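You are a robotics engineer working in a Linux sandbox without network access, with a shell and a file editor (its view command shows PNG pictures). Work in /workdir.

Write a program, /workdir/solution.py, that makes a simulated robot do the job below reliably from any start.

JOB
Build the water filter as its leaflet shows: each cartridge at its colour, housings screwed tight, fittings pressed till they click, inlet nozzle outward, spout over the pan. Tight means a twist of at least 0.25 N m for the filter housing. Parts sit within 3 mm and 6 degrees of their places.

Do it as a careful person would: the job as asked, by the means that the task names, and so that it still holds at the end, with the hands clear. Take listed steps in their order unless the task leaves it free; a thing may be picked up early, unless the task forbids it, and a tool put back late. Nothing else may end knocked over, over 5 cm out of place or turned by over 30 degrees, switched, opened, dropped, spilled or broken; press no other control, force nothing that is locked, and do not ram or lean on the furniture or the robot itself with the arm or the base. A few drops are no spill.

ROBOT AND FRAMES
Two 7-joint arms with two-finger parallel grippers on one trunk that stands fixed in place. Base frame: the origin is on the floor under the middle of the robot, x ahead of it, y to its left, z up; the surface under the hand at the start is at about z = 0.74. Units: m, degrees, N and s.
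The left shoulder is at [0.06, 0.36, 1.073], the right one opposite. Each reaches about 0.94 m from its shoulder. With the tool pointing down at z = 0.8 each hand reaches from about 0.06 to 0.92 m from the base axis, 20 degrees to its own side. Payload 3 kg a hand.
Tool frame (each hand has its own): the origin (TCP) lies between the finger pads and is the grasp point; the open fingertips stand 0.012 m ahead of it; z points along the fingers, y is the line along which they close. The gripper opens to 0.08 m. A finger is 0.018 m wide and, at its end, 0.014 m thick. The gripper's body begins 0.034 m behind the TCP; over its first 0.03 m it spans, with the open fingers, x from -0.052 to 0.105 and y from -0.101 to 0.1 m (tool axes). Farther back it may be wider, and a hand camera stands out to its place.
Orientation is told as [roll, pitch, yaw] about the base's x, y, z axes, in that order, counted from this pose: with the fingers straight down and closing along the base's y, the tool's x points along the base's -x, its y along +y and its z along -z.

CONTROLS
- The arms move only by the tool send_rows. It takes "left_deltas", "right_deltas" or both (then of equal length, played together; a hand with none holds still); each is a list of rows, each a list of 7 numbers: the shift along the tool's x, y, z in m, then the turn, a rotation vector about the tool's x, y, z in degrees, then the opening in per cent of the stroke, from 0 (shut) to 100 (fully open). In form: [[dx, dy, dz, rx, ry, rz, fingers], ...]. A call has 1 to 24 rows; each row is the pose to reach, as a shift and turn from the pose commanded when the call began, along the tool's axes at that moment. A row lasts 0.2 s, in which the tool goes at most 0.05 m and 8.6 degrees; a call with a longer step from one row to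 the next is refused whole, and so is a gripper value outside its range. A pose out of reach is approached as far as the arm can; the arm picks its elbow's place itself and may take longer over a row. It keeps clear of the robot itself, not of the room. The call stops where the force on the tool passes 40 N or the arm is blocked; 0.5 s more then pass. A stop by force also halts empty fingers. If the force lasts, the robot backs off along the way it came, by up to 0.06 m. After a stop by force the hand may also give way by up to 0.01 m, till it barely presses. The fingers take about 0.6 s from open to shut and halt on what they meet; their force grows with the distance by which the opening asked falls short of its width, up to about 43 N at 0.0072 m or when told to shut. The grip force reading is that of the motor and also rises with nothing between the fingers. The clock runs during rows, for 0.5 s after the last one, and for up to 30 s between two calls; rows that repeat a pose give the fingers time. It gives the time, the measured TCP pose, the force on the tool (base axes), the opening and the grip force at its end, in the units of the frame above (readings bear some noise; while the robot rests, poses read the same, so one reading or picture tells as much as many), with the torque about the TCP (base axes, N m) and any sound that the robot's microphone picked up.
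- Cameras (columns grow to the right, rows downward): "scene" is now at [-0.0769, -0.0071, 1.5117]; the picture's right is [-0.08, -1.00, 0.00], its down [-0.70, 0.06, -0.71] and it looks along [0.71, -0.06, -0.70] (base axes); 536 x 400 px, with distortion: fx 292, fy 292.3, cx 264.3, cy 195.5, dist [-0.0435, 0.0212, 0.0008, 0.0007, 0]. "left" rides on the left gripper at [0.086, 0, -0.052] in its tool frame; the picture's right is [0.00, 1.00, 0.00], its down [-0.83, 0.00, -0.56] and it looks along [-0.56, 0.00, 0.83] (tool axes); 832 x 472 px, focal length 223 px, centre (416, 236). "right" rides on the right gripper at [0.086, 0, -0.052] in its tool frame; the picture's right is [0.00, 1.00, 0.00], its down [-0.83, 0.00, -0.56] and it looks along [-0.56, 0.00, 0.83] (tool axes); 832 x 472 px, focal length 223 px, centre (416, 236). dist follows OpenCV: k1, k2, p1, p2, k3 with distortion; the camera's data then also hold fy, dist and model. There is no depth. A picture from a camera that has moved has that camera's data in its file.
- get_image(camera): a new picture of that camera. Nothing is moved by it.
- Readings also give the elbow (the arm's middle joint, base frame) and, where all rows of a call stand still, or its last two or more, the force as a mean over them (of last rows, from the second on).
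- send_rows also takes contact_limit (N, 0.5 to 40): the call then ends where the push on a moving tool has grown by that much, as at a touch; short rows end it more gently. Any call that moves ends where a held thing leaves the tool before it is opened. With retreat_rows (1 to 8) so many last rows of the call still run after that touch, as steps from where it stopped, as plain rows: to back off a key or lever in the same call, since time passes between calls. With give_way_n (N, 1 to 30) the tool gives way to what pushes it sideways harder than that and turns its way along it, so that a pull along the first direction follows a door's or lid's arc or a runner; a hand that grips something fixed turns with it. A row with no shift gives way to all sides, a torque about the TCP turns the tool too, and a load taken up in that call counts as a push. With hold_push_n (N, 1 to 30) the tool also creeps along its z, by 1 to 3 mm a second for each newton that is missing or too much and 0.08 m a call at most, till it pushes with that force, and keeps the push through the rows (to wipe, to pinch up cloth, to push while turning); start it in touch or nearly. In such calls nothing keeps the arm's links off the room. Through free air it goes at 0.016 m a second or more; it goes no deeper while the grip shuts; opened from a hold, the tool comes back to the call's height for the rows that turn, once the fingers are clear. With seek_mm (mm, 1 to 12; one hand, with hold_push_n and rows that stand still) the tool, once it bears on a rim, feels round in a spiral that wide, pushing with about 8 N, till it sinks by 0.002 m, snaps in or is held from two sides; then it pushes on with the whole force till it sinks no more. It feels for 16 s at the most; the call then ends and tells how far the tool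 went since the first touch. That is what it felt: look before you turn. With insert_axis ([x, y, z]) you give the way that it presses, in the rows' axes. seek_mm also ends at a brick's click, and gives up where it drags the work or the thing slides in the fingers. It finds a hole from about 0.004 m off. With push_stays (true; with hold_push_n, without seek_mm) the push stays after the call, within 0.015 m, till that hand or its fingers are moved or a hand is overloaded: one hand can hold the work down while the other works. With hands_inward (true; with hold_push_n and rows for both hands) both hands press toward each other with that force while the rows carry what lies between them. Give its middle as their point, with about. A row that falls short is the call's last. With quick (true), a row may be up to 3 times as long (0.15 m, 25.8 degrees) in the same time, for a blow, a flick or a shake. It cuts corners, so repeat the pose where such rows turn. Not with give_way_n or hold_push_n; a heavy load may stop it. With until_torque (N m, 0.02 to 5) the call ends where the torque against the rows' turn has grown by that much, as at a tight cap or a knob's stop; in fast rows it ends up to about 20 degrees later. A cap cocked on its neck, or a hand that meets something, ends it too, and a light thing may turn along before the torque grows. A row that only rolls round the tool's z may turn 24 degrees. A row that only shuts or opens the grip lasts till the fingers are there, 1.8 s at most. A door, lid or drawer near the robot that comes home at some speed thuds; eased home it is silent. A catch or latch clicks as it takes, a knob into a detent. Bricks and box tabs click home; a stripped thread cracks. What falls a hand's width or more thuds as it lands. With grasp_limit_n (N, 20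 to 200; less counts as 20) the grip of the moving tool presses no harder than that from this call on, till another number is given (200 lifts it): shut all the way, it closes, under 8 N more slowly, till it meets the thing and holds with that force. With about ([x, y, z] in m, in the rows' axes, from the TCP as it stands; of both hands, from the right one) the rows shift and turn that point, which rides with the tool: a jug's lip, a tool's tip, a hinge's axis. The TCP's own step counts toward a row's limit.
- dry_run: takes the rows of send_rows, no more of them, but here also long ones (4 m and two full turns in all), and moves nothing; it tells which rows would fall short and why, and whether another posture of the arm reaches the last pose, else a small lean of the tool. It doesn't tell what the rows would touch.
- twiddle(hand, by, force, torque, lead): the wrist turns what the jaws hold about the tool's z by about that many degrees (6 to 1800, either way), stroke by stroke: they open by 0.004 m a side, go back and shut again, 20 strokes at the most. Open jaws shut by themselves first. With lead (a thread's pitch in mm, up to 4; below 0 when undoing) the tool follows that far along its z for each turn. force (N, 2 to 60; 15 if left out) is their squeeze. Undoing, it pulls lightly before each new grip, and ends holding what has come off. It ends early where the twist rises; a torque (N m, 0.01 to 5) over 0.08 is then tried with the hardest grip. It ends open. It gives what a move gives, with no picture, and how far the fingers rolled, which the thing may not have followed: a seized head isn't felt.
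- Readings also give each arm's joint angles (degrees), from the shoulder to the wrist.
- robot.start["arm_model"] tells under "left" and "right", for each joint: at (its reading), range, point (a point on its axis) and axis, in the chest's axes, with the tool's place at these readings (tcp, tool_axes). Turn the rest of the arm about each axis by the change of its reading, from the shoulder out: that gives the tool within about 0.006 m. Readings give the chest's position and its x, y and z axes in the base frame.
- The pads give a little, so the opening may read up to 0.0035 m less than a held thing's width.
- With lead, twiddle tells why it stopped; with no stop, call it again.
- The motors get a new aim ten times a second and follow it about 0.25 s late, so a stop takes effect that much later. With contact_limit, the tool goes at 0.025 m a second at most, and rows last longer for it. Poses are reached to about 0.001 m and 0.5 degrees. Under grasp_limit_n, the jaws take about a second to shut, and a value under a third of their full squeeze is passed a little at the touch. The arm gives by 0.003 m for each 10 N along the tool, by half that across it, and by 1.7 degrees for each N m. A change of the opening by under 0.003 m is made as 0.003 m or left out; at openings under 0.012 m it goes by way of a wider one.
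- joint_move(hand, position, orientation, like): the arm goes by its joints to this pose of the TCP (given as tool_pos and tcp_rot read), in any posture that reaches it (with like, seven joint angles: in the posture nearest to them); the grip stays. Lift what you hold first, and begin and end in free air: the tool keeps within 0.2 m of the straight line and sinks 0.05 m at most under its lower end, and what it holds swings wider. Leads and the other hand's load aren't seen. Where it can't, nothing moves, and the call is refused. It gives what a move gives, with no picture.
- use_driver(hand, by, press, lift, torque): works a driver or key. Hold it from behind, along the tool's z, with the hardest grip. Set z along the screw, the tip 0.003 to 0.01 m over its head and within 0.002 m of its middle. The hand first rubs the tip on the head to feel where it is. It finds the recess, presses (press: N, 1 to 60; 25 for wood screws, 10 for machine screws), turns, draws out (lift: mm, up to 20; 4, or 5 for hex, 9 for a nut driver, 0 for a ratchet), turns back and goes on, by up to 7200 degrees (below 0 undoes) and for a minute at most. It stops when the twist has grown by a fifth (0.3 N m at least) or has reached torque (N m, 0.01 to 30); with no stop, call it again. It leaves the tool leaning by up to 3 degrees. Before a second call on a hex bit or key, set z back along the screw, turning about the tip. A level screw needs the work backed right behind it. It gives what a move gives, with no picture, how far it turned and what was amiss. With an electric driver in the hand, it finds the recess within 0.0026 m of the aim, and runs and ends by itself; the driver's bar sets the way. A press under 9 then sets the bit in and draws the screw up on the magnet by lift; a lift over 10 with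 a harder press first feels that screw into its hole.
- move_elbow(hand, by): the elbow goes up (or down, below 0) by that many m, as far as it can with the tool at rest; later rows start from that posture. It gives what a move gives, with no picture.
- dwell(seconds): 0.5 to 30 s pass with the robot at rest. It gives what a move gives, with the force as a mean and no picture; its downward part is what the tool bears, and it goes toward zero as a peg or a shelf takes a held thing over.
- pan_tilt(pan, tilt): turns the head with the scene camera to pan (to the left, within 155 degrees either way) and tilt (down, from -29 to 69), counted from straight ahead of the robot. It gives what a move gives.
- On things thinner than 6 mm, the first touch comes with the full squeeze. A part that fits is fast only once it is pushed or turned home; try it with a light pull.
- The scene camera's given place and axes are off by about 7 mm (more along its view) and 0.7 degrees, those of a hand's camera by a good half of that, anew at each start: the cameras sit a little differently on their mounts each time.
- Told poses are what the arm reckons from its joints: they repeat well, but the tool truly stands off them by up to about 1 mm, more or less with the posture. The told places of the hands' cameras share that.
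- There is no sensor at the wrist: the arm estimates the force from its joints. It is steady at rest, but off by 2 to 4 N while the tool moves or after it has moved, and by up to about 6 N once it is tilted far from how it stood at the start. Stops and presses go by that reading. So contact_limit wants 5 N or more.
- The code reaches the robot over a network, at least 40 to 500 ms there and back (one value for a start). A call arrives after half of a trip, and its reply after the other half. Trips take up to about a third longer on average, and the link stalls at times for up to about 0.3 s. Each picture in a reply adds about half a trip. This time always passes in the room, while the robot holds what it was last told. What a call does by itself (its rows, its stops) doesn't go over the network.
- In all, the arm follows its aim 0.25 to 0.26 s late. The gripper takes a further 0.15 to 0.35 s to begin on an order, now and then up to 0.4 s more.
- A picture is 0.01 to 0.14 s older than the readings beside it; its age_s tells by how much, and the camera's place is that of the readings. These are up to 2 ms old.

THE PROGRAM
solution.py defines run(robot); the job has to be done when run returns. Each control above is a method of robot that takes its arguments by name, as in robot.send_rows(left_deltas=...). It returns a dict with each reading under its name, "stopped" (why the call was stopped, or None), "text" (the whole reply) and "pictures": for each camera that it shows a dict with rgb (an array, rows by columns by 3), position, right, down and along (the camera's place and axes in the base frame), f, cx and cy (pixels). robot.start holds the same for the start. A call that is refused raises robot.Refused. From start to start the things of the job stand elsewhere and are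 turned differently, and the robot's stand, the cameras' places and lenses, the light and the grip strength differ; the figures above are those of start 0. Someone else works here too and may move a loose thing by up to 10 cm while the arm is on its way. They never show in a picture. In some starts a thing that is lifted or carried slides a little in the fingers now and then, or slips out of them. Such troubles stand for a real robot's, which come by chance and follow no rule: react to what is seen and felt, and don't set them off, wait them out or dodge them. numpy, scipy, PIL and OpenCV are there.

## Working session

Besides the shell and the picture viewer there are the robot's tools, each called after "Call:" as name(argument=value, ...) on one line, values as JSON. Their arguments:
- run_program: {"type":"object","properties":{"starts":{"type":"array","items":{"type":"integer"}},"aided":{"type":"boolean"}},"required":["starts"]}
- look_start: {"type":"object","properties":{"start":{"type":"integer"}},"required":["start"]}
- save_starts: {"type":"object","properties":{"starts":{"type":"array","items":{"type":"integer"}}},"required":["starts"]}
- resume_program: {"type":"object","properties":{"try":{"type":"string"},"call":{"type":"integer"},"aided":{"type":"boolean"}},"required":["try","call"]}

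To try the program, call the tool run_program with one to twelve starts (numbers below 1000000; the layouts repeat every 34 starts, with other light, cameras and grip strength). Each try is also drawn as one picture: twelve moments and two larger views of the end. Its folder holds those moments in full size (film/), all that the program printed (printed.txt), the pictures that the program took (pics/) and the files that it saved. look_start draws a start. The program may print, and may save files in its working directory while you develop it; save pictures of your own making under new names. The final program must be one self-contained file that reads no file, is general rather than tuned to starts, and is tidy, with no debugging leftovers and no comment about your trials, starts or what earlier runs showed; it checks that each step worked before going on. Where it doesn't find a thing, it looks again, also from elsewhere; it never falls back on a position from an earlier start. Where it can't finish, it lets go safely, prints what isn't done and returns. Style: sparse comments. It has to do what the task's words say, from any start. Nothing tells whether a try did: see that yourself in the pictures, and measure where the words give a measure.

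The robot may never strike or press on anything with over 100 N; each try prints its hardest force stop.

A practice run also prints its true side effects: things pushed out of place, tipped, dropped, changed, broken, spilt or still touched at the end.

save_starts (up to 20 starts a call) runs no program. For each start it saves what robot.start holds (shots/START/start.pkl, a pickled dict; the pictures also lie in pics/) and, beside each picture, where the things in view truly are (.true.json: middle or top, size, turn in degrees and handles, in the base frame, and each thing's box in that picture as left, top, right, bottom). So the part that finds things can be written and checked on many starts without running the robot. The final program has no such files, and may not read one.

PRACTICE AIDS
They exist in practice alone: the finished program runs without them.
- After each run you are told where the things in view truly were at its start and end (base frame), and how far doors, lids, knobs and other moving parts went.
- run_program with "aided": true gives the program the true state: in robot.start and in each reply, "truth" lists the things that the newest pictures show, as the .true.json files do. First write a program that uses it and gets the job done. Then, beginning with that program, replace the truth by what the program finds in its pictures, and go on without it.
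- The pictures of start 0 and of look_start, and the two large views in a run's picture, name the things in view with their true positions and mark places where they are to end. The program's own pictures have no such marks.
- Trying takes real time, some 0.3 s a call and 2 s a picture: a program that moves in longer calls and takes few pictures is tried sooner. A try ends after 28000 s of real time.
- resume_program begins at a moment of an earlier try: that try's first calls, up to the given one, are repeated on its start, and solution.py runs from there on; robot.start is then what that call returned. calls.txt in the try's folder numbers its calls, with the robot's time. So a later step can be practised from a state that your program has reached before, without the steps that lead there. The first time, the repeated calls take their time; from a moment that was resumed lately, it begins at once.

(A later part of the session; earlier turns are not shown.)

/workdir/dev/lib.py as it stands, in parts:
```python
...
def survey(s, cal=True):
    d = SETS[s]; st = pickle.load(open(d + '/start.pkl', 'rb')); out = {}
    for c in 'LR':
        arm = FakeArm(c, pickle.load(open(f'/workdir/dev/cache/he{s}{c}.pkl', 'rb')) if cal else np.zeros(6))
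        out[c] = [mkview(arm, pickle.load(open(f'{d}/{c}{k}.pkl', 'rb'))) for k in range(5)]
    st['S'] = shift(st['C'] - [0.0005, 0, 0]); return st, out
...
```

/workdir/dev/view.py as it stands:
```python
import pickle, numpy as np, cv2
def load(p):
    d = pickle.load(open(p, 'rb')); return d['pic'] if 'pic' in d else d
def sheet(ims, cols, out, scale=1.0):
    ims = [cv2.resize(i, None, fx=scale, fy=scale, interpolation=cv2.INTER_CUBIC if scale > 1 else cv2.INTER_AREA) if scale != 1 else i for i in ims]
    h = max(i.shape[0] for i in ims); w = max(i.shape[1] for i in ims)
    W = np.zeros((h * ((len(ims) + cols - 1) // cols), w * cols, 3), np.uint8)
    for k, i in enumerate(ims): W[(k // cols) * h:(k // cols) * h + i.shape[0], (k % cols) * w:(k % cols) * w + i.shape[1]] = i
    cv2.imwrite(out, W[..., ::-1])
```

```bash
cd /workdir && cat src/c_vision.py
```

```text
# Seeing. Colours are told by warmth, greenness and brightness, as logarithms: their means, then their spreads.

TINTS = {'table': (0.5, -0.02, 4.2, 0.14, 0.025, 0.4), 'board': (0.54, 0.06, 4.7, 0.09, 0.025, 0.45),
         'pale': (-0.01, 0, 5.1, 0.035, 0.015, 0.3), 'grey': (-0.03, 0, 4.3, 0.05, 0.02, 0.4),
         'white': (0.12, 0, 5.0, 0.08, 0.02, 0.35), 'black': (0.05, 0, 3.6, 0.12, 0.035, 0.35),
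         'blue': (-0.72, 0.08, 4.3, 0.2, 0.05, 0.5), 'red': (1.25, -0.37, 4.0, 0.22, 0.07, 0.5),
         'orange': (1.1, -0.02, 4.3, 0.16, 0.05, 0.45), 'brass': (1.45, 0.36, 4.1, 0.3, 0.07, 0.7),
         'metal': (0.1, 0, 4.8, 0.13, 0.03, 0.55), 'clear': (-0.08, 0.02, 4.2, 0.2, 0.04, 0.5)}
COLOUR = {name: k for k, name in enumerate([*TINTS, 'any'])}


def likelihood(tints, colour):
    warm, green, bright, *spreads = TINTS[colour]
    across = tints[..., 1] - tints[..., 0] * (green / warm)
    misses = (tints[..., 0] - warm, across, tints[..., 2] - bright)
    return (1 + sum((miss / s) ** 2 for miss, s in zip(misses, spreads)) / 5) ** -4 / float(np.prod(spreads))


def sample(image, pixels):
    flat = pixels.reshape(len(pixels), -1, 2).astype(np.float32)
    return cv2.remap(image, flat, None, cv2.INTER_LINEAR, borderMode=cv2.BORDER_REPLICATE).reshape(*pixels.shape[:-1], 3)


class View:
    """A picture of a hand camera."""

    def __init__(self, arm, picture):
        self.arm, self.rgb, self.tool, self.gap = arm, picture['rgb'], arm.told, arm.gap
        u, _, v = np.linalg.svd(np.c_[picture['right'], picture['down'], picture['along']])
        self.told = frame(u @ v, picture['position'])
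        self.lens = np.array([[picture['f'], 0, picture['cx'] - 0.5], [0, picture['f'], picture['cy'] - 0.5], [0, 0, 1]])
        self.size = np.array(self.rgb.shape[1::-1])

    @property
    def pose(self):
        return shift(self.arm.offset) @ self.told @ self.arm.mount

    def pixels(self, points):
        """Where points in the camera's own frame show."""
        return (points @ self.lens.T)[..., :2] / np.maximum(points[..., 2:], 1e-3)

    def project(self, points):
        return self.pixels(apply(inverse(self.pose), points))

    def hand(self):
        return moved(shift(self.arm.offset) @ self.tool, fingers(self.gap) + PALM[:2])

    def bounds(self, corners):
        """The pixel bounds of a box, as (left, top), (right, bottom)."""
        q = apply(inverse(self.pose), corners)
        front, back = q[q[:, 2] > 0.005], q[q[:, 2] <= 0.005]
        if not len(front):
            return np.zeros((2, 2), int)
        cut = front[:, None] + (back - front[:, None]) * (front[:, None, 2:] - 0.005) / (front[:, None, 2:] - back[:, 2:])
        pixels = self.pixels(np.vstack([front, cut.reshape(-1, 3)]))
        return np.clip([pixels.min(0), pixels.max(0) + 2], 0, self.size).astype(int)

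    def render(self, solids, lo, hi):
        """Depth and colour of the solids between two pixels."""
        pose = self.pose
        grid = np.dstack(np.broadcast_arrays(np.arange(lo[0], hi[0]), np.arange(lo[1], hi[1])[:, None], 1))
        rays = grid @ (pose[:3, :3] @ np.linalg.inv(self.lens)).T
        depth, colour = np.full(grid.shape[:2], 9.0), np.full(grid.shape[:2], COLOUR['any'])
        for solid in solids:
            a, b = np.clip(self.bounds(solid.corners()), lo, hi) - lo
            if (b > a).all():
                area = np.s_[a[1]:b[1], a[0]:b[0]]
                hit = solid.cast(place(pose), rays[area])
                colour[area][hit < depth[area]] = COLOUR[solid.colour]
                depth[area] = np.minimum(depth[area], hit)
        return depth, colour

class Window:
    """Part of a view, set against what is known to be there."""

    def __init__(self, view, known, centre=None, radius=0.0):
        self.view, self.pose = view, view.pose
        self.lo, self.hi = np.zeros(2, int), view.size
        if centre is not None:
            self.lo, self.hi = view.bounds(Solid(shift(centre), [radius] * 3, '').corners())
        self.empty = (self.hi - self.lo < 4).any()
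        if self.empty:
            return
        self.smooth = cv2.GaussianBlur(view.rgb[self.lo[1]:self.hi[1], self.lo[0]:self.hi[0]].astype(np.float32), (0, 0), 0.7)
        self.depth, self.behind = view.render(known + view.hand(), self.lo, self.hi)
        self.free = ndimage.minimum_filter(self.depth, 3) + 0.003
        self.free[[0, -1]] = self.free[:, [0, -1]] = 0
        self.maps = {}

    def tints(self):
        r, g, b = np.moveaxis(np.log(self.smooth * self.view.arm.balance.astype(np.float32) + 6), -1, 0)
        return np.dstack([r - b, g - (r + b) / 2, (r + g + b) / 3])

    def evidence(self, colour):
        """From -1 to 1: how much better the colour explains each pixel than the known things do."""
        if not self.maps:
            tints = self.tints()
            each = np.array([likelihood(tints, name) for name in TINTS])
            each = np.concatenate([each, 3 * each.mean(0)[None]])
            known = ndimage.maximum_filter(np.take_along_axis(each, self.behind[None], 0)[0], 1)
            self.maps = {'tints': tints, 'known': known + 0.03 * each[-1]}
        if colour not in self.maps:
            odds = np.log(likelihood(self.maps['tints'], colour) / self.maps['known'])
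            self.maps[colour] = np.clip(odds / 1.5, -0.4 if colour == 'metal' else -1, 1)
        return self.maps[colour]

    def index(self, pixels):
        inside = np.clip(pixels - self.lo + 0.5, 0, self.hi - self.lo - 1).astype(np.int32)
        return inside[..., 1] * self.depth.shape[1] + inside[..., 0]

    def shows(self, points):
        q = apply(inverse(self.pose), points)
        return (q[..., 2] > 0.02) & (q[..., 2] < self.free.take(self.index(self.view.pixels(q))))

    def agreement(self, kind, poses):
        """For each pose of a part: the evidence summed over its pixels, and how many pixels those are."""
        relative = (inverse(self.pose) @ poses).astype(np.float32)
        eye = place(inverse(relative)).astype(np.float32)
        q = apply(relative, kind.points)
        index = self.index(self.view.pixels(q))
        area = np.maximum(eye @ kind.areas.T - (kind.areas * kind.points).sum(1), 0) * self.view.lens[0, 0] ** 2
        area *= kind.open_to[(eye @ DIRECTIONS.T).argmax(1)] * (q[..., 2] > 0.02) * (q[..., 2] < self.free.take(index))
        area /= np.maximum(q[..., 2], 0.02) ** 3
        total = sum((self.evidence(c).take(index[:, kind.colours == c]) * area[:, kind.colours == c]).sum(1)
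                    for c in np.unique(kind.colours))
        return total, area.sum(1)

    def edges(self, solids, relative, reach):
        """Visible outline points of the solids, their normals in the picture, and the offset and strength of the edge there."""
        eye = place(inverse(relative))
        step = max(0.001, norm(eye - np.mean([place(s.pose) for s in solids], 0)) / 110)
        points, along = (np.vstack(x) for x in zip(*[s.outline(eye, step) for s in solids]))
        keep = self.shows(apply(self.pose @ relative, points))
        points, along = points[keep], along[keep]
        keep = (cast(solids, eye, points - eye, 1e-4) > 0.999) & (distance(solids, points) > -1e-4)
        beside = np.cross(unit(points - eye), along) * 4e-4
        left, right = (cast(solids, eye, points + s * beside - eye) for s in (-1, 1))
        keep &= np.abs(np.minimum(left, 9) + np.minimum(right, 9) - 2) * norm(points - eye) > 2e-4
        points, along = points[keep], along[keep]
        if not len(points):
            return points, np.zeros((0, 2)), np.zeros(0), np.zeros(0)
        pixels = self.view.pixels(apply(relative, points))
        tangent = unit(self.view.pixels(apply(relative, points + along * 1e-4)) - pixels)
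        normal = tangent[:, ::-1] * (-1, 1)
        steps = np.arange(-reach - 0.75, reach + 0.8, 0.25)
        line = (pixels - self.lo)[:, None] + normal[:, None] * steps[:, None]
        profile = sum(sample(self.smooth, line + tangent[:, None] * t) for t in (-1, 0, 1)) / 3
        slope = norm(profile[:, 4:] - profile[:, :-4])
        peaks = slope[:, 1:-1] * (slope[:, 1:-1] >= np.maximum(slope[:, 2:], slope[:, :-2]))
        k, rows = (peaks * np.exp(-(steps[3:-3] / reach) ** 2 / 2)).argmax(1), np.arange(len(points))
        a, b, c = (slope[rows, k + i] for i in range(3))
        offset = steps[k + 3] + np.clip((c - a) / (8 * (2 * b - a - c) + 1e-6), -0.2, 0.2)
        return points, normal, offset, np.clip((peaks[rows, k] - 3) / 15, 0, 1)


def align(pairs, relative, spread, reaches):
    """The numbers x, of about that spread, that lay outlines on edges, and the share of each outline that has an edge.

    Each pair is a window and some solids; relative(x) gives their poses in the cameras' frames.
    """
    x, spread = np.zeros(len(spread)), np.array(spread)
    for reach in reaches:
        poses = relative(x * spread)
        slopes = np.array([relative((x + 1e-3 * e) * spread) - poses for e in np.eye(len(x))]) / 1e-3
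        rows = []
        for k, (window, solids) in enumerate(pairs):
            points, normal, offset, strength = window.edges(solids, poses[k], reach)
            q, dq = apply(poses[k], points), apply(slopes[:, k], points)
            flow = (dq[..., :2] - dq[..., 2:] * q[:, :2] / q[:, 2:]) / q[:, 2:] * window.view.lens[0, 0]
            rows.append(((flow * normal).sum(2).T, offset, strength))
        J, offset, strength = (np.concatenate(column) for column in zip(*rows))
        step = np.zeros(len(x))
        for _ in range(6):
            weight = 0.4 * strength / (1 + ((offset - J @ step) * 3 / reach) ** 2)
            step = np.linalg.solve(J.T @ (J * weight[:, None]) + np.eye(len(x)), J.T @ (weight * offset) - x)
        x += step
    return x * spread, np.minimum(2 * strength, 1) * np.exp(-((offset - J @ step) / 0.8) ** 2)


def orientations(n):
    """Random turns: mostly as a part stands or lies, some quite free."""
    tilt = RANDOM.choice([0, 90, 180], n, p=[0.35, 0.6, 0.05]) + RANDOM.normal(0, 1, n) * RANDOM.choice([1, 12, 45], n)
    roll = RANDOM.choice([0, 90, 180, 270], n) + RANDOM.normal(0, 1, n) * RANDOM.choice([1, 15], n)
    return turn(Z, RANDOM.uniform(0, 360, n)) @ turn(Y, tilt) @ turn(Z, roll)


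def mismatch(kind, a, b):
    """How far apart two poses of a part are: in m, and in degrees of a turn that shows."""
    R = (inverse(a) @ b)[..., :3, :3]
    tilt = angle(R[..., 2], Z)
    if kind.ends:
        tilt = np.minimum(tilt, 180 - tilt)
    twist = angle(R[..., 0], X) if kind.turns else 0
    return norm(place(a) - place(b)), np.maximum(tilt, np.minimum(twist, 180 - twist) if kind.turns == 2 else twist)


class Sighting:
    def __init__(self, pose, fill, edges, seen, score):
        self.pose, self.fill, self.edges, self.seen, self.score = pose, fill, edges, seen, score


class Search:
    """Looks for one kind of part near one place, in several views."""

    def __init__(self, kind, views, known, centre, reach, loose=True):
        self.kind, radius = kind, reach + kind.radius
        windows = [w for w in (Window(view, known, centre, radius) for view in views) if not w.empty]
        probes = centre + DIRECTIONS[::4] * kind.radius * 0.6
        self.windows = [w for w in windows if w.shows(probes).mean() > 0.1]
        self.supports = [s for s in known if s.distance(centre) < radius] if loose else []
        self.probes = kind.cloud.points[::len(kind.cloud.points) // 80 + 1]
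        area = norm(kind.areas).sum() / 4
        self.sizes = [area * (w.view.lens[0, 0] / max(0.06, apply(inverse(w.pose), centre)[2])) ** 2 for w in self.windows]

    def agreement(self, poses):
        return sum(np.array(w.agreement(self.kind, poses)) / size for w, size in zip(self.windows, self.sizes))

    def merit(self, poses):
        merit = self.agreement(poses)[0] / len(self.windows)
        if self.supports:
            gap = distance(self.supports, apply(poses, self.probes)).min(1)
            merit -= 40 * np.maximum(abs(gap - 0.0005) - 0.002, 0)
        return merit

    def climb(self, poses, size, doubt=lambda poses: 0):
        """Better poses by trial and error, the best first."""
        merit = self.merit(poses) - doubt(poses)
        for keep, scale in ((48, 1), (32, 0.7), (20, 0.5), (12, 0.4), (8, 0.3), (6, 0.2), (6, 0.12), (6, 0.08)):
            best = np.argsort(-merit)[:keep]
            poses, merit, n = poses[best], merit[best], max(10, 300 // len(best))
            parents = np.repeat(poses, n, 0)
            steps = RANDOM.normal(0, size * scale, (len(parents), 6)) * (RANDOM.random((len(parents), 6)) < 0.55)
            pivots = apply(parents, self.kind.points[RANDOM.integers(len(self.kind.points), size=(len(parents), 1))])[:, 0]
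            trials = shift(steps[:, :3]) @ about(pivots, spin(steps[:, 3:] * 1.5 / self.kind.radius)) @ parents
            merits = (self.merit(trials) - doubt(trials)).reshape(-1, n)
            best, better = merits.argmax(1) + np.arange(len(poses)) * n, merits.max(1) > merit
            poses[better], merit[better] = trials[best[better]], merits.max(1)[better]
        return poses[np.argsort(-merit)]

    def refine(self, pose, spread=(0.003,) * 3 + (0.15,) * 3, axes=SAME, reaches=(3, 2.5, 2, 1.5, 1.5)):
        """Fit the outline; the spread of the pose counts along the given axes. Each view may be a little off."""
        cameras = inverse(np.array([w.pose for w in self.windows]))
        posed = lambda x: nudge(pose, (x[:6].reshape(2, 3) @ axes[:3, :3].T).ravel())
        play = [0.0005 if len(cameras) > 1 else 1e-6] * 3 * len(cameras)
        x, edges = align([(w, self.kind.seen) for w in self.windows],
                         lambda x: cameras @ shift(x[6:].reshape(-1, 3)) @ posed(x), [*spread, *play], reaches)
        total, seen = self.agreement(posed(x)[None])[:, 0]
        edges = edges.sum() / (len(edges) + 5)
        return Sighting(posed(x), total / (seen + 0.05), edges, seen, self.merit(posed(x)[None])[0] + edges)

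    def rivals(self, pose):
        """The same part in the same place, but the other way round."""
        flips = [turn(axis, 180) for axis in (X, Y, Z)[:3 if self.kind.turns == 1 else 2 if self.kind.turns else 1]]
        flips = flips * (not self.kind.ends) + [turn(Z, 90)] * (self.kind.turns == 2)
        return [pose @ flip for flip in flips]

    def best(self, starts, size):
        """The best fit from many starting poses, with its lead over any other way of lying."""
        if not self.windows:
            return None
        picks = []
        for pose in self.climb(starts, size):
            if all(np.any(np.array(mismatch(self.kind, pose, other)) > (0.004, 20)) for other in picks):
                picks.append(pose)
        found = [self.refine(pose) for pose in picks[:3]]
        for rival in self.rivals(max(found, key=lambda f: f.score).pose):
            found.append(self.refine(self.climb(rival[None], 0.003)[0]))
        for f in found:
            f.score += 0.03 * (f.pose[2, 2] > 0.9)
        best = max(found, key=lambda f: f.score)
        best.lead = min([best.score - f.score for f in found if mismatch(self.kind, best.pose, f.pose)[1] > 30] + [1])
        return best

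    def around(self, seed, colour):
        """Starting poses that put some point of that colour at the seed."""
        points = self.kind.points[self.kind.colours == colour]
        n = 1500 if self.kind.radius < 0.03 else 3000
        points = points[RANDOM.integers(len(points), size=(n, 2))].mean(1)
        return shift(seed + RANDOM.normal(0, 0.002, (n, 3))) @ orientations(n) @ shift(-points)


def hot_spots(windows, colour, grid, count):
    """Places on a grid where most views show an unexplained colour."""
    total, seen = np.zeros((2, *grid.shape[:3]), np.float32)
    for window in windows:
        q = apply(inverse(window.pose).astype(np.float32), grid)
        index = window.index(window.view.pixels(q))
        shown = (q[..., 2] > 0.02) & (q[..., 2] < window.free.take(index))
        total += shown * window.evidence(colour).take(index)
        seen += shown
    heat = ndimage.gaussian_filter(np.maximum(total / (seen + 1) - 0.2, 0), 1)
    peaks = (heat == ndimage.maximum_filter(heat, 7)) & (heat > 0.015)
    return grid[peaks][np.argsort(-heat[peaks])[:count]]


def lattice(xs, ys, zs, step):
    axes = [np.arange(lo, hi + 1e-6, step) for lo, hi in (xs, ys, zs)]
    return np.stack(np.meshgrid(*axes, indexing='ij'), -1).astype(np.float32)


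def find_base(views):
    """Where the filter's base stands, roughly, by matching its plan with the views laid flat; and how well it matches."""
    ground = lattice((0.3, 1.0), (-0.55, 0.55), (0.782, 0.782), 0.002)[:, :, 0]
    total, count = 0, 1e-3
    for view in views:
        window = Window(view, [])
        shown = window.shows(ground)[..., None]
        total, count = total + shown * sample(window.tints(), view.project(ground)), count + shown
    flat = (np.where(count > 0.5, total / count, TINTS['table'][:3]) * (1, 1, 0.4)).astype(np.float32)
    solids, found = BOARD[:1] + SLAB + SOCKETS + MOUNTS + LABELS, []
    above = lattice((-0.09, 0.09), (-0.2, 0.2), (1, 1), 0.002)[:, :, 0]
    for yaw in range(-20, 21, 2):
        top = np.argmin([s.moved(turn(Z, yaw)).cast(above, -Z) for s in solids], 0)
        plan = np.array([TINTS[s.colour][:3] for s in solids])[top] * (1, 1, 0.4)
        _, match, _, (column, row) = cv2.minMaxLoc(cv2.matchTemplate(flat, plan.astype(np.float32), cv2.TM_CCOEFF_NORMED))
        found.append((match, shift(*(ground[row, column] - above[0, 0])[:2], 0) @ turn(Z, yaw)))
    return max(found, key=lambda f: f[0])[::-1]


def calibrate(arm, views):
    """Set the camera's mount and colour balance from its view of the finger pads and of the base; gives the base's pose."""
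    still = copy.copy(views[0])
    still.hand, still.rgb = list, np.mean([view.rgb for view in views], 0)
    grip = Kind('pads', pads(still.gap))
    rest = still.tool @ shift(0, 0, grip.middle)
    still.rgb *= 34 / np.percentile(Window(still, [], place(rest), grip.radius).smooth, 1, axis=(0, 1))
    search = Search(grip, [still], [], place(rest), 0.02, loose=False)
    found = rest
    for size in (0.005, 0.002, 0.0007):
        trials = found @ shift(RANDOM.normal(0, size, (1500, 3)))
        found = trials[search.merit(trials).argmax()]
    arm.mount = shift(still.told[:3, :3].T @ (place(rest) - place(found)))

    base = find_base(views)[0]
    pairs = [(Window(still, []), grip.solids)] * 4 + [(Window(v, moved(base, SLAB + MOUNTS)), SOCKETS + LABELS) for v in views]
    mount, told = arm.mount, inverse(np.array([window.view.told for window, _ in pairs]))
    pivot = apply(inverse(still.told), place(rest))
    mounted = lambda x: shift(x[:3]) @ about(pivot, spin(x[3:6])) @ mount
    stood = lambda x: base @ shift(x[6:9]) @ spin(Z * x[9])
    things = lambda x: np.array([rest] * 4 + [stood(x) @ shift(play) for play in x[10:].reshape(-1, 3)])
    spread = [0.002] * 3 + [0.01] * 3 + [0.005] * 3 + [0.02] + [0.0002] * 3 * len(views)
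    x, edges = align(pairs, lambda x: inverse(mounted(x)) @ told @ things(x), spread, (6, 5, 4, 3, 2, 2, 1.5, 1.5))
    arm.mount, base = mounted(x), stood(x)

    bare = apply(base, lattice((-0.035, -0.012), (-0.07, 0.15), (0.785, 0.785), 0.005).reshape(-1, 3))
    pale = np.vstack([sample(w.smooth, w.view.project(bare))[w.shows(bare)] for w, _ in pairs[4:]])
    arm.balance = 1 / np.median(pale / pale.mean(1, keepdims=True), 0)
    return base, edges.mean()
```

```bash
cd /workdir && cat src/d_arm.py dev/b.sh dev/devlog.py dev/e2.py dev/lib.py
```

```text
# The arms.

DOWN = frame(np.diag([-1.0, 1.0, -1.0]))
PALM_CLOUD = Cloud(PALM, 0.012)
FINGER_CLOUD = Cloud(fingers(0)[4:], 0.004)


class Trouble(Exception):
    """A step didn't go as it should."""


def hand_clearance(poses, gap, obstacles, cap=0.02):
    """Room round the hand at each pose; its body counts as 4 mm thicker than it is."""
    room = PALM_CLOUD.clearance(poses, obstacles, cap + 0.004) - 0.004
    for side in (SAME, turn(Z, 180)):
        room = np.minimum(room, FINGER_CLOUD.clearance(poses @ side @ shift(0, gap / 2, 0), obstacles, cap))
    return room


class Arm:
    def __init__(self, robot, side):
        self.robot, self.side, self.sign = robot, side, 1 if side == 'left' else -1
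        model = robot.start['arm_model'][side]
        chest = frame(np.array(robot.start['chest axes']).T, robot.start['chest position'])
        self.zero, self.limits = np.radians(model['at']), np.radians(model['range']).T
        self.pivots, self.axes = apply(chest, model['point']), unit(np.array(model['axis']) @ chest[:3, :3].T)
        self.tool = chest @ frame(np.array(model['tool_axes']).T, model['tcp'])
        self.read(robot.start)
        self.aim, self.opening = self.pose, self.gap
        self.mount = np.zeros(6)
        self.load = None

    def read(self, reply):
        get = lambda name: np.array(reply[f'{self.side}_{name}'])
        self.pose = frame(Rotation.from_euler('xyz', get('tcp_rot'), degrees=True).as_matrix(), get('tool_pos')) @ DOWN
        self.gap, self.force, self.q = float(get('finger_gap')), get('contact_force'), np.radians(get('joint angles'))
        self.stopped, self.text = reply['stopped'], reply['text']

    def chain(self, q):
        """Tool poses, and each joint's pivot and axis, for rows of joint angles."""
        T, pivots, axes = SAME, [], []
        for pivot, axis, change in zip(self.pivots, self.axes, (q - self.zero).T):
            K = np.cross(np.eye(3), axis)
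            R = np.eye(3) + np.sin(change)[:, None, None] * K + (1 - np.cos(change))[:, None, None] * (K @ K)
            T = T @ frame(R, pivot - R @ pivot)
            pivots.append(T[:, :3, :3] @ pivot + place(T))
            axes.append(T[:, :3, :3] @ axis)
        return T @ self.tool, np.stack(pivots, 1), np.stack(axes, 1)

    def strain(self, q):
        """How awkward postures are, and the slope of that."""
        easy, weight = np.radians([0, 20, 0, 100, 0, 60, -45]), np.array([0.15, 0.1, 0.4, 0.1, 0.1, 0.1, 0.02])
        over = q - np.clip(q, self.limits[0] + 0.45, self.limits[1] - 0.45)
        return (weight * (q - easy) ** 2 + 6 * over ** 2).sum(-1), 2 * weight * (q - easy) + 12 * over

    def converge(self, goals, q, ease=0.0):
        """Joint angles for the goals, going on from q; NaN where there are none."""
        q = np.array(np.broadcast_to(q, (len(goals), 7)))
        for k in range(45 if ease else 15):
            tool, pivots, axes = self.chain(q)
            error = np.c_[place(goals) - place(tool), 0.3 * rotvec(goals @ inverse(tool))]
            J = np.concatenate([np.cross(axes, place(tool)[:, None] - pivots), 0.3 * axes], 2)
            pull = -ease * (k < 35) * self.strain(q)[1]
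            rest = error - (pull[:, None] @ J)[:, 0]
            step = pull + (J @ np.linalg.solve(J.swapaxes(1, 2) @ J + 2e-4 * np.eye(6), rest[..., None]))[..., 0]
            step /= np.maximum(1, abs(step).max(1, keepdims=True) / 0.35)
            q = np.clip(q + step, self.limits[0] + 0.1, self.limits[1] - 0.1)
        return np.where(norm(error)[:, None] < 0.001, q, np.nan)

    def link_clearance(self, q, obstacles):
        _, pivots, axes = self.chain(q)
        elbow, wrist, across, up = pivots[:, 3], pivots[:, 5], axes[:, 5], pivots[:, 6]
        up = up + axes[:, 6] * ((wrist - up) * axes[:, 6]).sum(1, keepdims=True)
        balls = [(elbow, 0.11), (up, 0.062), ((up + wrist) / 2, 0.06), (wrist + 0.07 * across, 0.06),
                 (wrist - 0.07 * across, 0.06), *[(wrist + (elbow - wrist) * t, 0.085) for t in (0.2, 0.45, 0.7)],
                 (wrist, 0.065)]
        return (distance(obstacles, np.stack([b for b, _ in balls], 1)) - [r for _, r in balls]).min(1)

    def postures(self, goals, obstacles):
        """The easiest posture for each goal and its cost, which is infinite where there is none."""
        seeds = np.radians([[0, 20, 0, 100, j5, 60, j7] for j5, j7 in ((0, -45), (60, -160), (-60, 70), (60, 70), (-60, -160))])
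        q = self.converge(np.repeat(goals, len(seeds), 0), np.tile(seeds, (len(goals), 1)), 0.25)
        cost, found = np.full(len(q), np.inf), np.isfinite(q[:, 0])
        if found.any():
            cost[found] = np.where(self.link_clearance(q[found], obstacles) > 0.005, self.strain(q[found])[0], np.inf)
        best = cost.reshape(len(goals), -1).argmin(1) + np.arange(len(goals)) * len(seeds)
        return q[best], cost[best]

    def clearance(self, poses, obstacles, cap=0.02):
        room = hand_clearance(poses, max(self.gap, self.opening), obstacles, cap)
        if self.load:
            room = np.minimum(room, self.load.kind.cloud.clearance(poses @ self.load.pose, obstacles, cap))
        return room

    def call(self, control, **arguments):
        try:
            self.read(getattr(self.robot, control)(**arguments))
        except self.robot.Refused as refusal:
            raise Trouble(f'{control} was refused: {refusal}')

    def send(self, poses, **options):
        """Play the poses as rows; True if nothing stopped them."""
        for k in range(0, len(poses), 24):
            steps = inverse(self.aim) @ poses[k:k + 24]
            rows = np.c_[place(steps), np.degrees(rotvec(steps)), np.full(len(steps), min(100, self.opening / 0.0008))]
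            self.call('send_rows', **{self.side + '_deltas': rows.tolist()}, **options)
            done = not self.stopped and 'out of reach' not in self.text
            self.aim = poses[k:k + 24][-1] if done and 'hold_push_n' not in options else self.pose
            if not done:
                return False
        return True

    def slide(self, goal, step=0.025, **options):
        n = int(max(norm(place(goal) - place(self.aim)) / step, norm(rotvec(goal @ inverse(self.aim))) / 0.1)) + 1
        return self.send(between(self.aim, goal, np.arange(1, n + 1) / n), **options)

    def grip(self, opening, **options):
        self.opening = opening
        self.send(self.aim[None], **options)

    def rest(self, seconds=0.5):
        self.call('dwell', seconds=seconds)

    def route(self, goal, q, obstacles):
        """Postures that lead to the goal through free air, no higher than need be; None if there are none."""
        ends = np.array([self.pose, goal])
        need = min(0.015, self.clearance(ends, obstacles).min() - 0.004)
        for height in (0, 0.84, 0.87, 0.9, 0.94, 0.98, 1.03, 1.08, 1.15):
            for back in (0, 0.1, 0.2) if height > 0.95 else (0,):
                raised = ends.copy()
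                raised[:, 2, 3] = np.maximum(raised[:, 2, 3], height)
                raised[:, 0, 3] -= np.clip(raised[:, 0, 3] - 0.45, 0, back)
                stops = np.array([self.q, *self.converge(raised, np.array([self.q, q])), q])
                if not np.isfinite(stops).all():
                    continue
                path = np.vstack([np.linspace(a, b, int(abs(b - a).max() / 0.04) + 2) for a, b in zip(stops, stops[1:])])
                poses = self.chain(path)[0]
                slack = np.minimum(norm(place(poses)[:, None] - place(ends)).min(1) * 0.3 + need, 0.015)
                if (self.clearance(poses, obstacles) >= slack).all() and self.link_clearance(path, obstacles).min() > -0.01:
                    return stops

    def travel(self, goal, q, obstacles):
        stops = self.route(goal, q, obstacles)
        if stops is None:
            raise Trouble('there is no free way')
        path = [p for a, b in zip(stops, stops[1:]) if abs(b - a).max() > 0.02
                for p in np.linspace(a, b, int(abs(b - a).max() / 1.2) + 2)[1:]] or [q]
        for pose, like in zip([*self.chain(np.array(path))[0][:-1], goal], path):
            orientation = Rotation.from_matrix((pose @ DOWN)[:3, :3]).as_euler('xyz', degrees=True)
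            self.call('joint_move', hand=self.side, position=place(pose).tolist(), orientation=orientation.tolist(),
                      like=np.degrees(like).tolist())
            self.aim = self.pose if self.stopped else pose
            if self.stopped:
                raise Trouble(f'the arm was stopped on its way: {self.stopped}')

    def solids(self):
        """The arm, roughly, as an obstacle for the other one."""
        pivots = self.chain(self.q[None])[1][0] * 1e3
        joints = [pivots[0], pivots[3], pivots[5], pivots[6]]
        return moved(self.pose, PALM + fingers(self.gap)) + [rod(a, b, 150, 'hand') for a, b in zip(joints, joints[1:])]
#!/bin/bash
# b.sh extra files...  -> solution.py
cd /workdir; cat src/[a-z]_*.py "$@" > solution.py; python -c "import ast;ast.parse(open('solution.py').read())"


import pickle, time as _time
LOG = open('log.txt', 'w')
def log(*a):
    LOG.write(' '.join(str(x) for x in a) + '\n'); LOG.flush()
_call = Arm.call
def _logged(self, control, **k):
    try:
        _call(self, control, **k)
    except Trouble as e:
        log('  REFUSED', e); raise
    keep = [l for l in self.text.split('\n') if l.strip() and not (l.startswith(('left_', 'right_', 'chest', 'head', 'time_s')) or 'joints allow' in l)]
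    t = [l.split()[1] for l in self.text.split('\n') if l.startswith('time_s')]
    o = {a: (np.round(b, 3).tolist() if not isinstance(b, (str, bool)) else b) for a, b in k.items() if not a.endswith('deltas') and a not in ('hand', 'position', 'orientation', 'like', 'seconds')}
    e = ''
    if control == 'joint_move': e = f" dq={np.abs(np.degrees(self.q) - k['like']).max():.0f} dp={1e3 * norm(place(self.pose) - k['position']):.1f}"
    log(f"  {t[0] if t else ''} {self.side[0]} {control[:5]} {o or ''} p={np.round(place(self.pose) * 1e3, 1).tolist()} F={self.force.round(1).tolist()} gap={self.gap * 1e3:.1f} q={np.degrees(self.q).round().astype(int).tolist()}{e} {keep or ''}")
Arm.call = _logged

CAM = frame(np.array([[0, 1, 0], [-0.8265, 0, -0.563], [-0.563, 0, 0.8265]]).T, (0.086, 0, -0.052))
def eyes(target, dist, az, tilt):
    d = turn(Z, az)[:3, :3] @ np.array([np.sin(np.radians(tilt)), 0, -np.cos(np.radians(tilt))])
    out = []
    for k in (1, 1.15, 1.35):
      for up in (0, 15, 30):
        for roll in range(0, 360, 30):
            out.append(shift(target - d * dist * k) @ swing(Z, d) @ turn(Z, roll) @ turn(X, -up) @ inverse(CAM))
    return np.array(out), np.repeat([0, 0.6, 1.2], len(out) // 3)

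def run(robot):
    arms = {s: Arm(robot, s) for s in ('left', 'right')}
    truth = robot.start['truth']
    col = [t for t in truth if t['name'] == 'spout collar'][0]['centre']
    S = shift(col[0] - 0.135, col[1] + 0.33, 0)
    world = moved(S, ROOM + BOARD + SLAB + BASE + [block((60, 165), (-215, -175), (749, 910))])
    for t in truth:
        world.append(Solid(shift(t['centre']), [max(t['size'][:2]) / 2] * 2 + [max(t['centre'][2] - 0.745, 0.01)] if 'housing' not in t['name'] or t['centre'][2] < 0.8 else [0.03, 0.03, 0.061], '', True))
    pickle.dump({'truth': truth, 'S': S}, open('start.pkl', 'wb'))
    def park(A):
        T = shift(0.3, 0.36 * A.sign, 1.15) @ DOWN
        A.travel(T, A.postures(T[None], world)[0][0], world)
    n = [0]
    def shoot(A, name, target, dist, az, tilt):
        other = arms['right' if A.side == 'left' else 'left']; obs = world + other.solids()
        T, c = eyes(np.array(target), dist, az, tilt)
        ok = (hand_clearance(T, 0.08, obs) > 0.012) & (T[:, 2, 2] < -0.1)
        if not ok.any(): return log('no view', name, az, tilt)
        T, c = T[ok], c[ok]; q, cost = A.postures(T, obs); cost = cost + c + np.nan_to_num(0.3 * abs(q - A.q).max(1))
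        k = cost.argmin()
        if not np.isfinite(cost[k]): return log('no ik', name, az, tilt)
        t0 = _time.time()
        try: A.travel(T[k], q[k], obs)
        except Trouble as e: return log('trouble', e)
        A.rest(); r = robot.get_image(camera=A.side); n[0] += 1
        pickle.dump({'pic': r['pictures'][A.side], 'truth': r.get('truth'), 'pose': A.pose, 'gap': A.gap, 'target': target}, open(f'{A.side[0].upper()}_{name}_{n[0]:03d}.pkl', 'wb'))
        log('shot', name, az, tilt, round(cost[k], 2), round(_time.time() - t0, 1))
        for t in r.get('truth') or []:
            if not any(t['name'] == u['name'] and norm(np.array(t['centre']) - u['centre']) < 0.01 for u in truth): truth.append(t); log('new', t)
    for A in arms.values(): park(A)
    for A in arms.values():
        for az, tilt in ((0, 0), (0, 40), (70, 45), (-70, 45), (0, 60), (180, 25)):
            shoot(A, 'base', apply(S, [0, 0.02 * A.sign, 0.78]), 0.2, az, tilt)
        if A.side == 'right':
            shoot(A, 'row', apply(S, [0.18, -0.05, 0.75]), 0.16, 0, 0); shoot(A, 'row', apply(S, [0.15, -0.3, 0.75]), 0.2, 0, 0)
            for az, tilt in ((105, 75), (90, 55), (-75, 70), (10, 70), (0, 0)): shoot(A, 'spout', apply(S, [0.11, -0.197, 0.85]), 0.16, az, tilt)
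        seen = set()
        for t in list(truth):
            mine = (t['centre'][1] - S[1, 3] > 0.1) == (A.side == 'left')
            key = t['name'] + (str(t['centre'][2] > 0.8) if 'housing' in t['name'] else '')
            if mine and key not in seen and 'link' not in key:
                seen.add(key)
                for az, tilt in ((0, 0), (0, 55), (75, 50), (-75, 50)):
                    shoot(A, t['name'].split()[0 if 'cart' in key else -1], t['centre'], 0.115 + max(t['size']) * 0.3, az, tilt)
        park(A)
    pickle.dump({'truth': truth, 'S': S}, open('start.pkl', 'wb'))
import glob, pickle, os, time, sys
for _f in sorted(glob.glob('/workdir/src/[a-z]_*.py')): exec(compile(open(_f).read(), _f, 'exec'))
from view import sheet, load
np.set_printoptions(precision=3, suppress=True, linewidth=200)
CAM = frame(np.array([[0, 1, 0], [-0.8265, 0, -0.563], [-0.563, 0, 0.8265]]).T, (0.086, 0, -0.052))
class FakeArm:
    def __init__(s, side, x=np.zeros(6)): s.side = side; s.mount = shift(x[:3]) @ spin(x[3:6]); s.offset = np.zeros(3); s.gap = 0.08; s.balance = np.ones(3)
def mkview(arm, d):
    P = d['pic']; arm.gap = d.get('gap', 0.08); arm.told = d.get('pose')
    v = View(arm, P)
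    if v.tool is None: v.tool = v.told @ inverse(CAM)
    v.target = d.get('target'); return v
def session(s):
    d = f'/workdir/runs/007_start{s}'; st = pickle.load(open(d + '/start.pkl', 'rb')); out = {}
    for c in 'LR':
        arm = FakeArm(c, pickle.load(open(f'/workdir/dev/cache/s7he{s}{c}.pkl', 'rb')))
        for f in sorted(glob.glob(f'{d}/{c}_*.pkl'), key=lambda f: f[-7:]): out.setdefault(f.split('_')[-2], []).append(mkview(arm, pickle.load(open(f, 'rb'))))
    return st, out
SETS = {int(d.split('start')[1]): d for d in sorted(glob.glob('/workdir/runs/00[45]_start*')) if os.path.exists(d + '/R4.pkl')}
def survey(s, cal=True):
    d = SETS[s]; st = pickle.load(open(d + '/start.pkl', 'rb')); out = {}
    for c in 'LR':
        arm = FakeArm(c, pickle.load(open(f'/workdir/dev/cache/he{s}{c}.pkl', 'rb')) if cal else np.zeros(6))
        out[c] = [mkview(arm, pickle.load(open(f'{d}/{c}{k}.pkl', 'rb'))) for k in range(5)]
    st['S'] = shift(st['C'] - [0.0005, 0, 0]); return st, out
def outline_px(v, solids, T, step=0.001):
    eye = apply(inverse(T), place(v.pose)); P = np.vstack([s.outline(eye, step)[0] for s in solids])
    ok = (cast(solids, eye, P - eye, 1e-4) > 0.999) & (distance(solids, P) > -1e-4); P = apply(T, P[ok]); return P[apply(inverse(v.pose), P)[:, 2] > 0.01]
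def draw(v, solids, T, half=None, size=240, step=0.001, centre=None):
    P = outline_px(v, solids, T, step); c = place(T) if centre is None else np.array(centre); eye = place(v.pose)
    half = half or norm(P - c).max() * 1.25
    a = unit(c - eye); r = unit(np.cross(a, Z + 0.05 * X)); d = np.cross(a, r); t = np.linspace(-half, half, size)
    im = cv2.remap(v.rgb, v.project(c + t[None, :, None] * r + t[:, None, None] * d).astype(np.float32), None, cv2.INTER_CUBIC)
    Q = eye + (P - eye) * (norm(c - eye) / ((P - eye) @ a))[:, None] - c
    uv = np.round((np.c_[Q @ r, Q @ d] / half + 1) / 2 * (size - 1)).astype(int); uv = uv[((uv >= 0) & (uv < size)).all(1)]
    im[uv[:, 1], uv[:, 0]] = (0, 255, 0); return im
def overlay(v, items, step=0.002):
    im = v.rgb.copy()
    for solids, T in items:
        uv = np.round(v.project(outline_px(v, solids, T, step))).astype(int); uv = uv[((uv >= 0) & (uv < v.size)).all(1)]; im[uv[:, 1], uv[:, 0]] = (0, 255, 0)
    return im
```

View /workdir/start0/pics/000_scene.png

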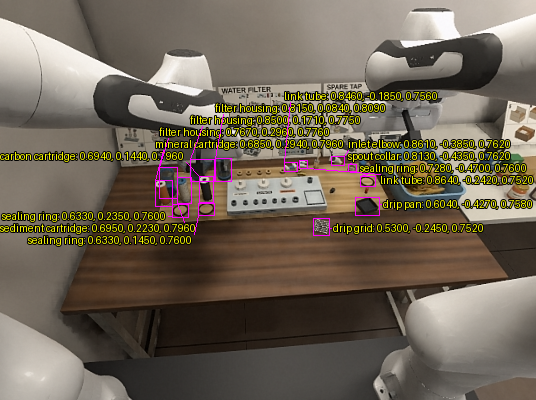

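```bash
cd /workdir && cat dev/view.py && ls runs runs/005_start0 && python - <<'E'
import pickle
st=pickle.load(open('runs/005_start0/start.pkl','rb'))
print(st.keys())
for t in st['truth']: print(t)
E
tail -30 runs/005_start0/printed.txt; ls runs/005_start0/film
```

```text
import pickle, numpy as np, cv2
def load(p):
    d = pickle.load(open(p, 'rb')); return d['pic'] if 'pic' in d else d
def sheet(ims, cols, out, scale=1.0):
    ims = [cv2.resize(i, None, fx=scale, fy=scale, interpolation=cv2.INTER_CUBIC if scale > 1 else cv2.INTER_AREA) if scale != 1 else i for i in ims]
    h = max(i.shape[0] for i in ims); w = max(i.shape[1] for i in ims)
    W = np.zeros((h * ((len(ims) + cols - 1) // cols), w * cols, 3), np.uint8)
    for k, i in enumerate(ims): W[(k // cols) * h:(k // cols) * h + i.shape[0], (k % cols) * w:(k % cols) * w + i.shape[1]] = i
    cv2.imwrite(out, W[..., ::-1])
runs:
002_start0
003_start1
004_start2
004_start3
005_start0
005_start1
005_start10
005_start11
005_start14
005_start15
005_start4
005_start5
005_start6
005_start7
005_start8
005_start9
006_start1
007_start3
007_start4
007_start8

runs/005_start0:
L0.pkl
L1.pkl
L2.pkl
L3.pkl
L4.pkl
R0.pkl
R1.pkl
R2.pkl
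R3.pkl
R4.pkl
calls.txt
film
film.png
pics
printed.txt
solution.py
start.pkl
dict_keys(['truth', 'C'])
{'name': 'sealing ring', 'centre': [0.633, 0.235, 0.76], 'size': [0.054, 0.054, 0.004], 'yaw': -90.0, 'tilt': 0, 'foot_top_z': [0.758, 0.762]}
{'name': 'sediment cartridge', 'centre': [0.695, 0.223, 0.796], 'size': [0.032, 0.032, 0.095], 'yaw': -84.0, 'tilt': 0, 'foot_top_z': [0.749, 0.844]}
{'name': 'sealing ring', 'centre': [0.633, 0.145, 0.76], 'size': [0.054, 0.054, 0.004], 'yaw': -90.0, 'tilt': 0, 'foot_top_z': [0.758, 0.762]}
{'name': 'carbon cartridge', 'centre': [0.694, 0.144, 0.796], 'size': [0.032, 0.032, 0.095], 'yaw': 2.0, 'tilt': 0, 'foot_top_z': [0.749, 0.844]}
{'name': 'sealing ring', 'centre': [0.728, -0.47, 0.76], 'size': [0.054, 0.054, 0.004], 'yaw': -90.0, 'tilt': 0, 'foot_top_z': [0.758, 0.762]}
{'name': 'mineral cartridge', 'centre': [0.685, 0.294, 0.796], 'size': [0.032, 0.032, 0.095], 'yaw': -90.0, 'tilt': 0, 'foot_top_z': [0.749, 0.844]}
{'name': 'inlet sieve', 'centre': [0.677, -0.45, 0.762], 'size': [0.011, 0.011, 0.026], 'yaw': -178.0, 'tilt': 0, 'foot_top_z': [0.749, 0.775]}
{'name': 'drip pan', 'centre': [0.604, -0.427, 0.758], 'size': [0.056, 0.06, 0.018], 'yaw': 17.0, 'tilt': 0, 'foot_top_z': [0.749, 0.767]}
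{'name': 'drip grid', 'centre': [0.53, -0.245, 0.752], 'size': [0.048, 0.052, 0.025], 'yaw': -112.0, 'tilt': 0, 'foot_top_z': [0.74, 0.765]}
{'name': 'spout collar', 'centre': [0.813, -0.435, 0.762], 'size': [0.033, 0.033, 0.009], 'yaw': -90.0, 'tilt': 0, 'foot_top_z': [0.758, 0.767]}
{'name': 'filter housing', 'centre': [0.767, 0.296, 0.776], 'size': [0.055, 0.055, 0.121], 'yaw': 18.0, 'tilt': 90, 'foot_top_z': [0.748, 0.804]}
{'name': 'filter housing', 'centre': [0.85, 0.171, 0.775], 'size': [0.055, 0.055, 0.121], 'yaw': 0.0, 'tilt': 88, 'foot_top_z': [0.745, 0.804]}
{'name': 'filter housing', 'centre': [0.815, 0.084, 0.809], 'size': [0.055, 0.055, 0.121], 'yaw': -90.0, 'tilt': 0, 'foot_top_z': [0.749, 0.87]}
{'name': 'link tube', 'centre': [0.846, -0.185, 0.756], 'size': [0.051, 0.015, 0.031], 'yaw': -69.0, 'tilt': 90, 'foot_top_z': [0.749, 0.764]}
{'name': 'link tube', 'centre': [0.864, -0.242, 0.752], 'size': [0.051, 0.015, 0.031], 'yaw': 165.0, 'tilt': 90, 'foot_top_z': [0.738, 0.766]}
{'name': 'inlet elbow', 'centre': [0.861, -0.385, 0.762], 'size': [0.044, 0.027, 0.04], 'yaw': 30.0, 'tilt': 131, 'foot_top_z': [0.736, 0.788]}
00_0s.png
01_7s.png
02_7s.png
03_14s.png
04_20s.png
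05_27s.png
06_27s.png
07_34s.png
08_39s.png
09_45s.png
10_45s.png
11_49s.png
```

```bash
cd /workdir/dev && cat > /tmp/t.py <<'E'
import sys; sys.path.insert(0,'/workdir/dev')
from lib import *
st,V=survey(0)
sheet([v.rgb for v in V['L']+V['R']],2,'/tmp/a.png',0.85)
E
python /tmp/t.py
```

```text
(no output)
```

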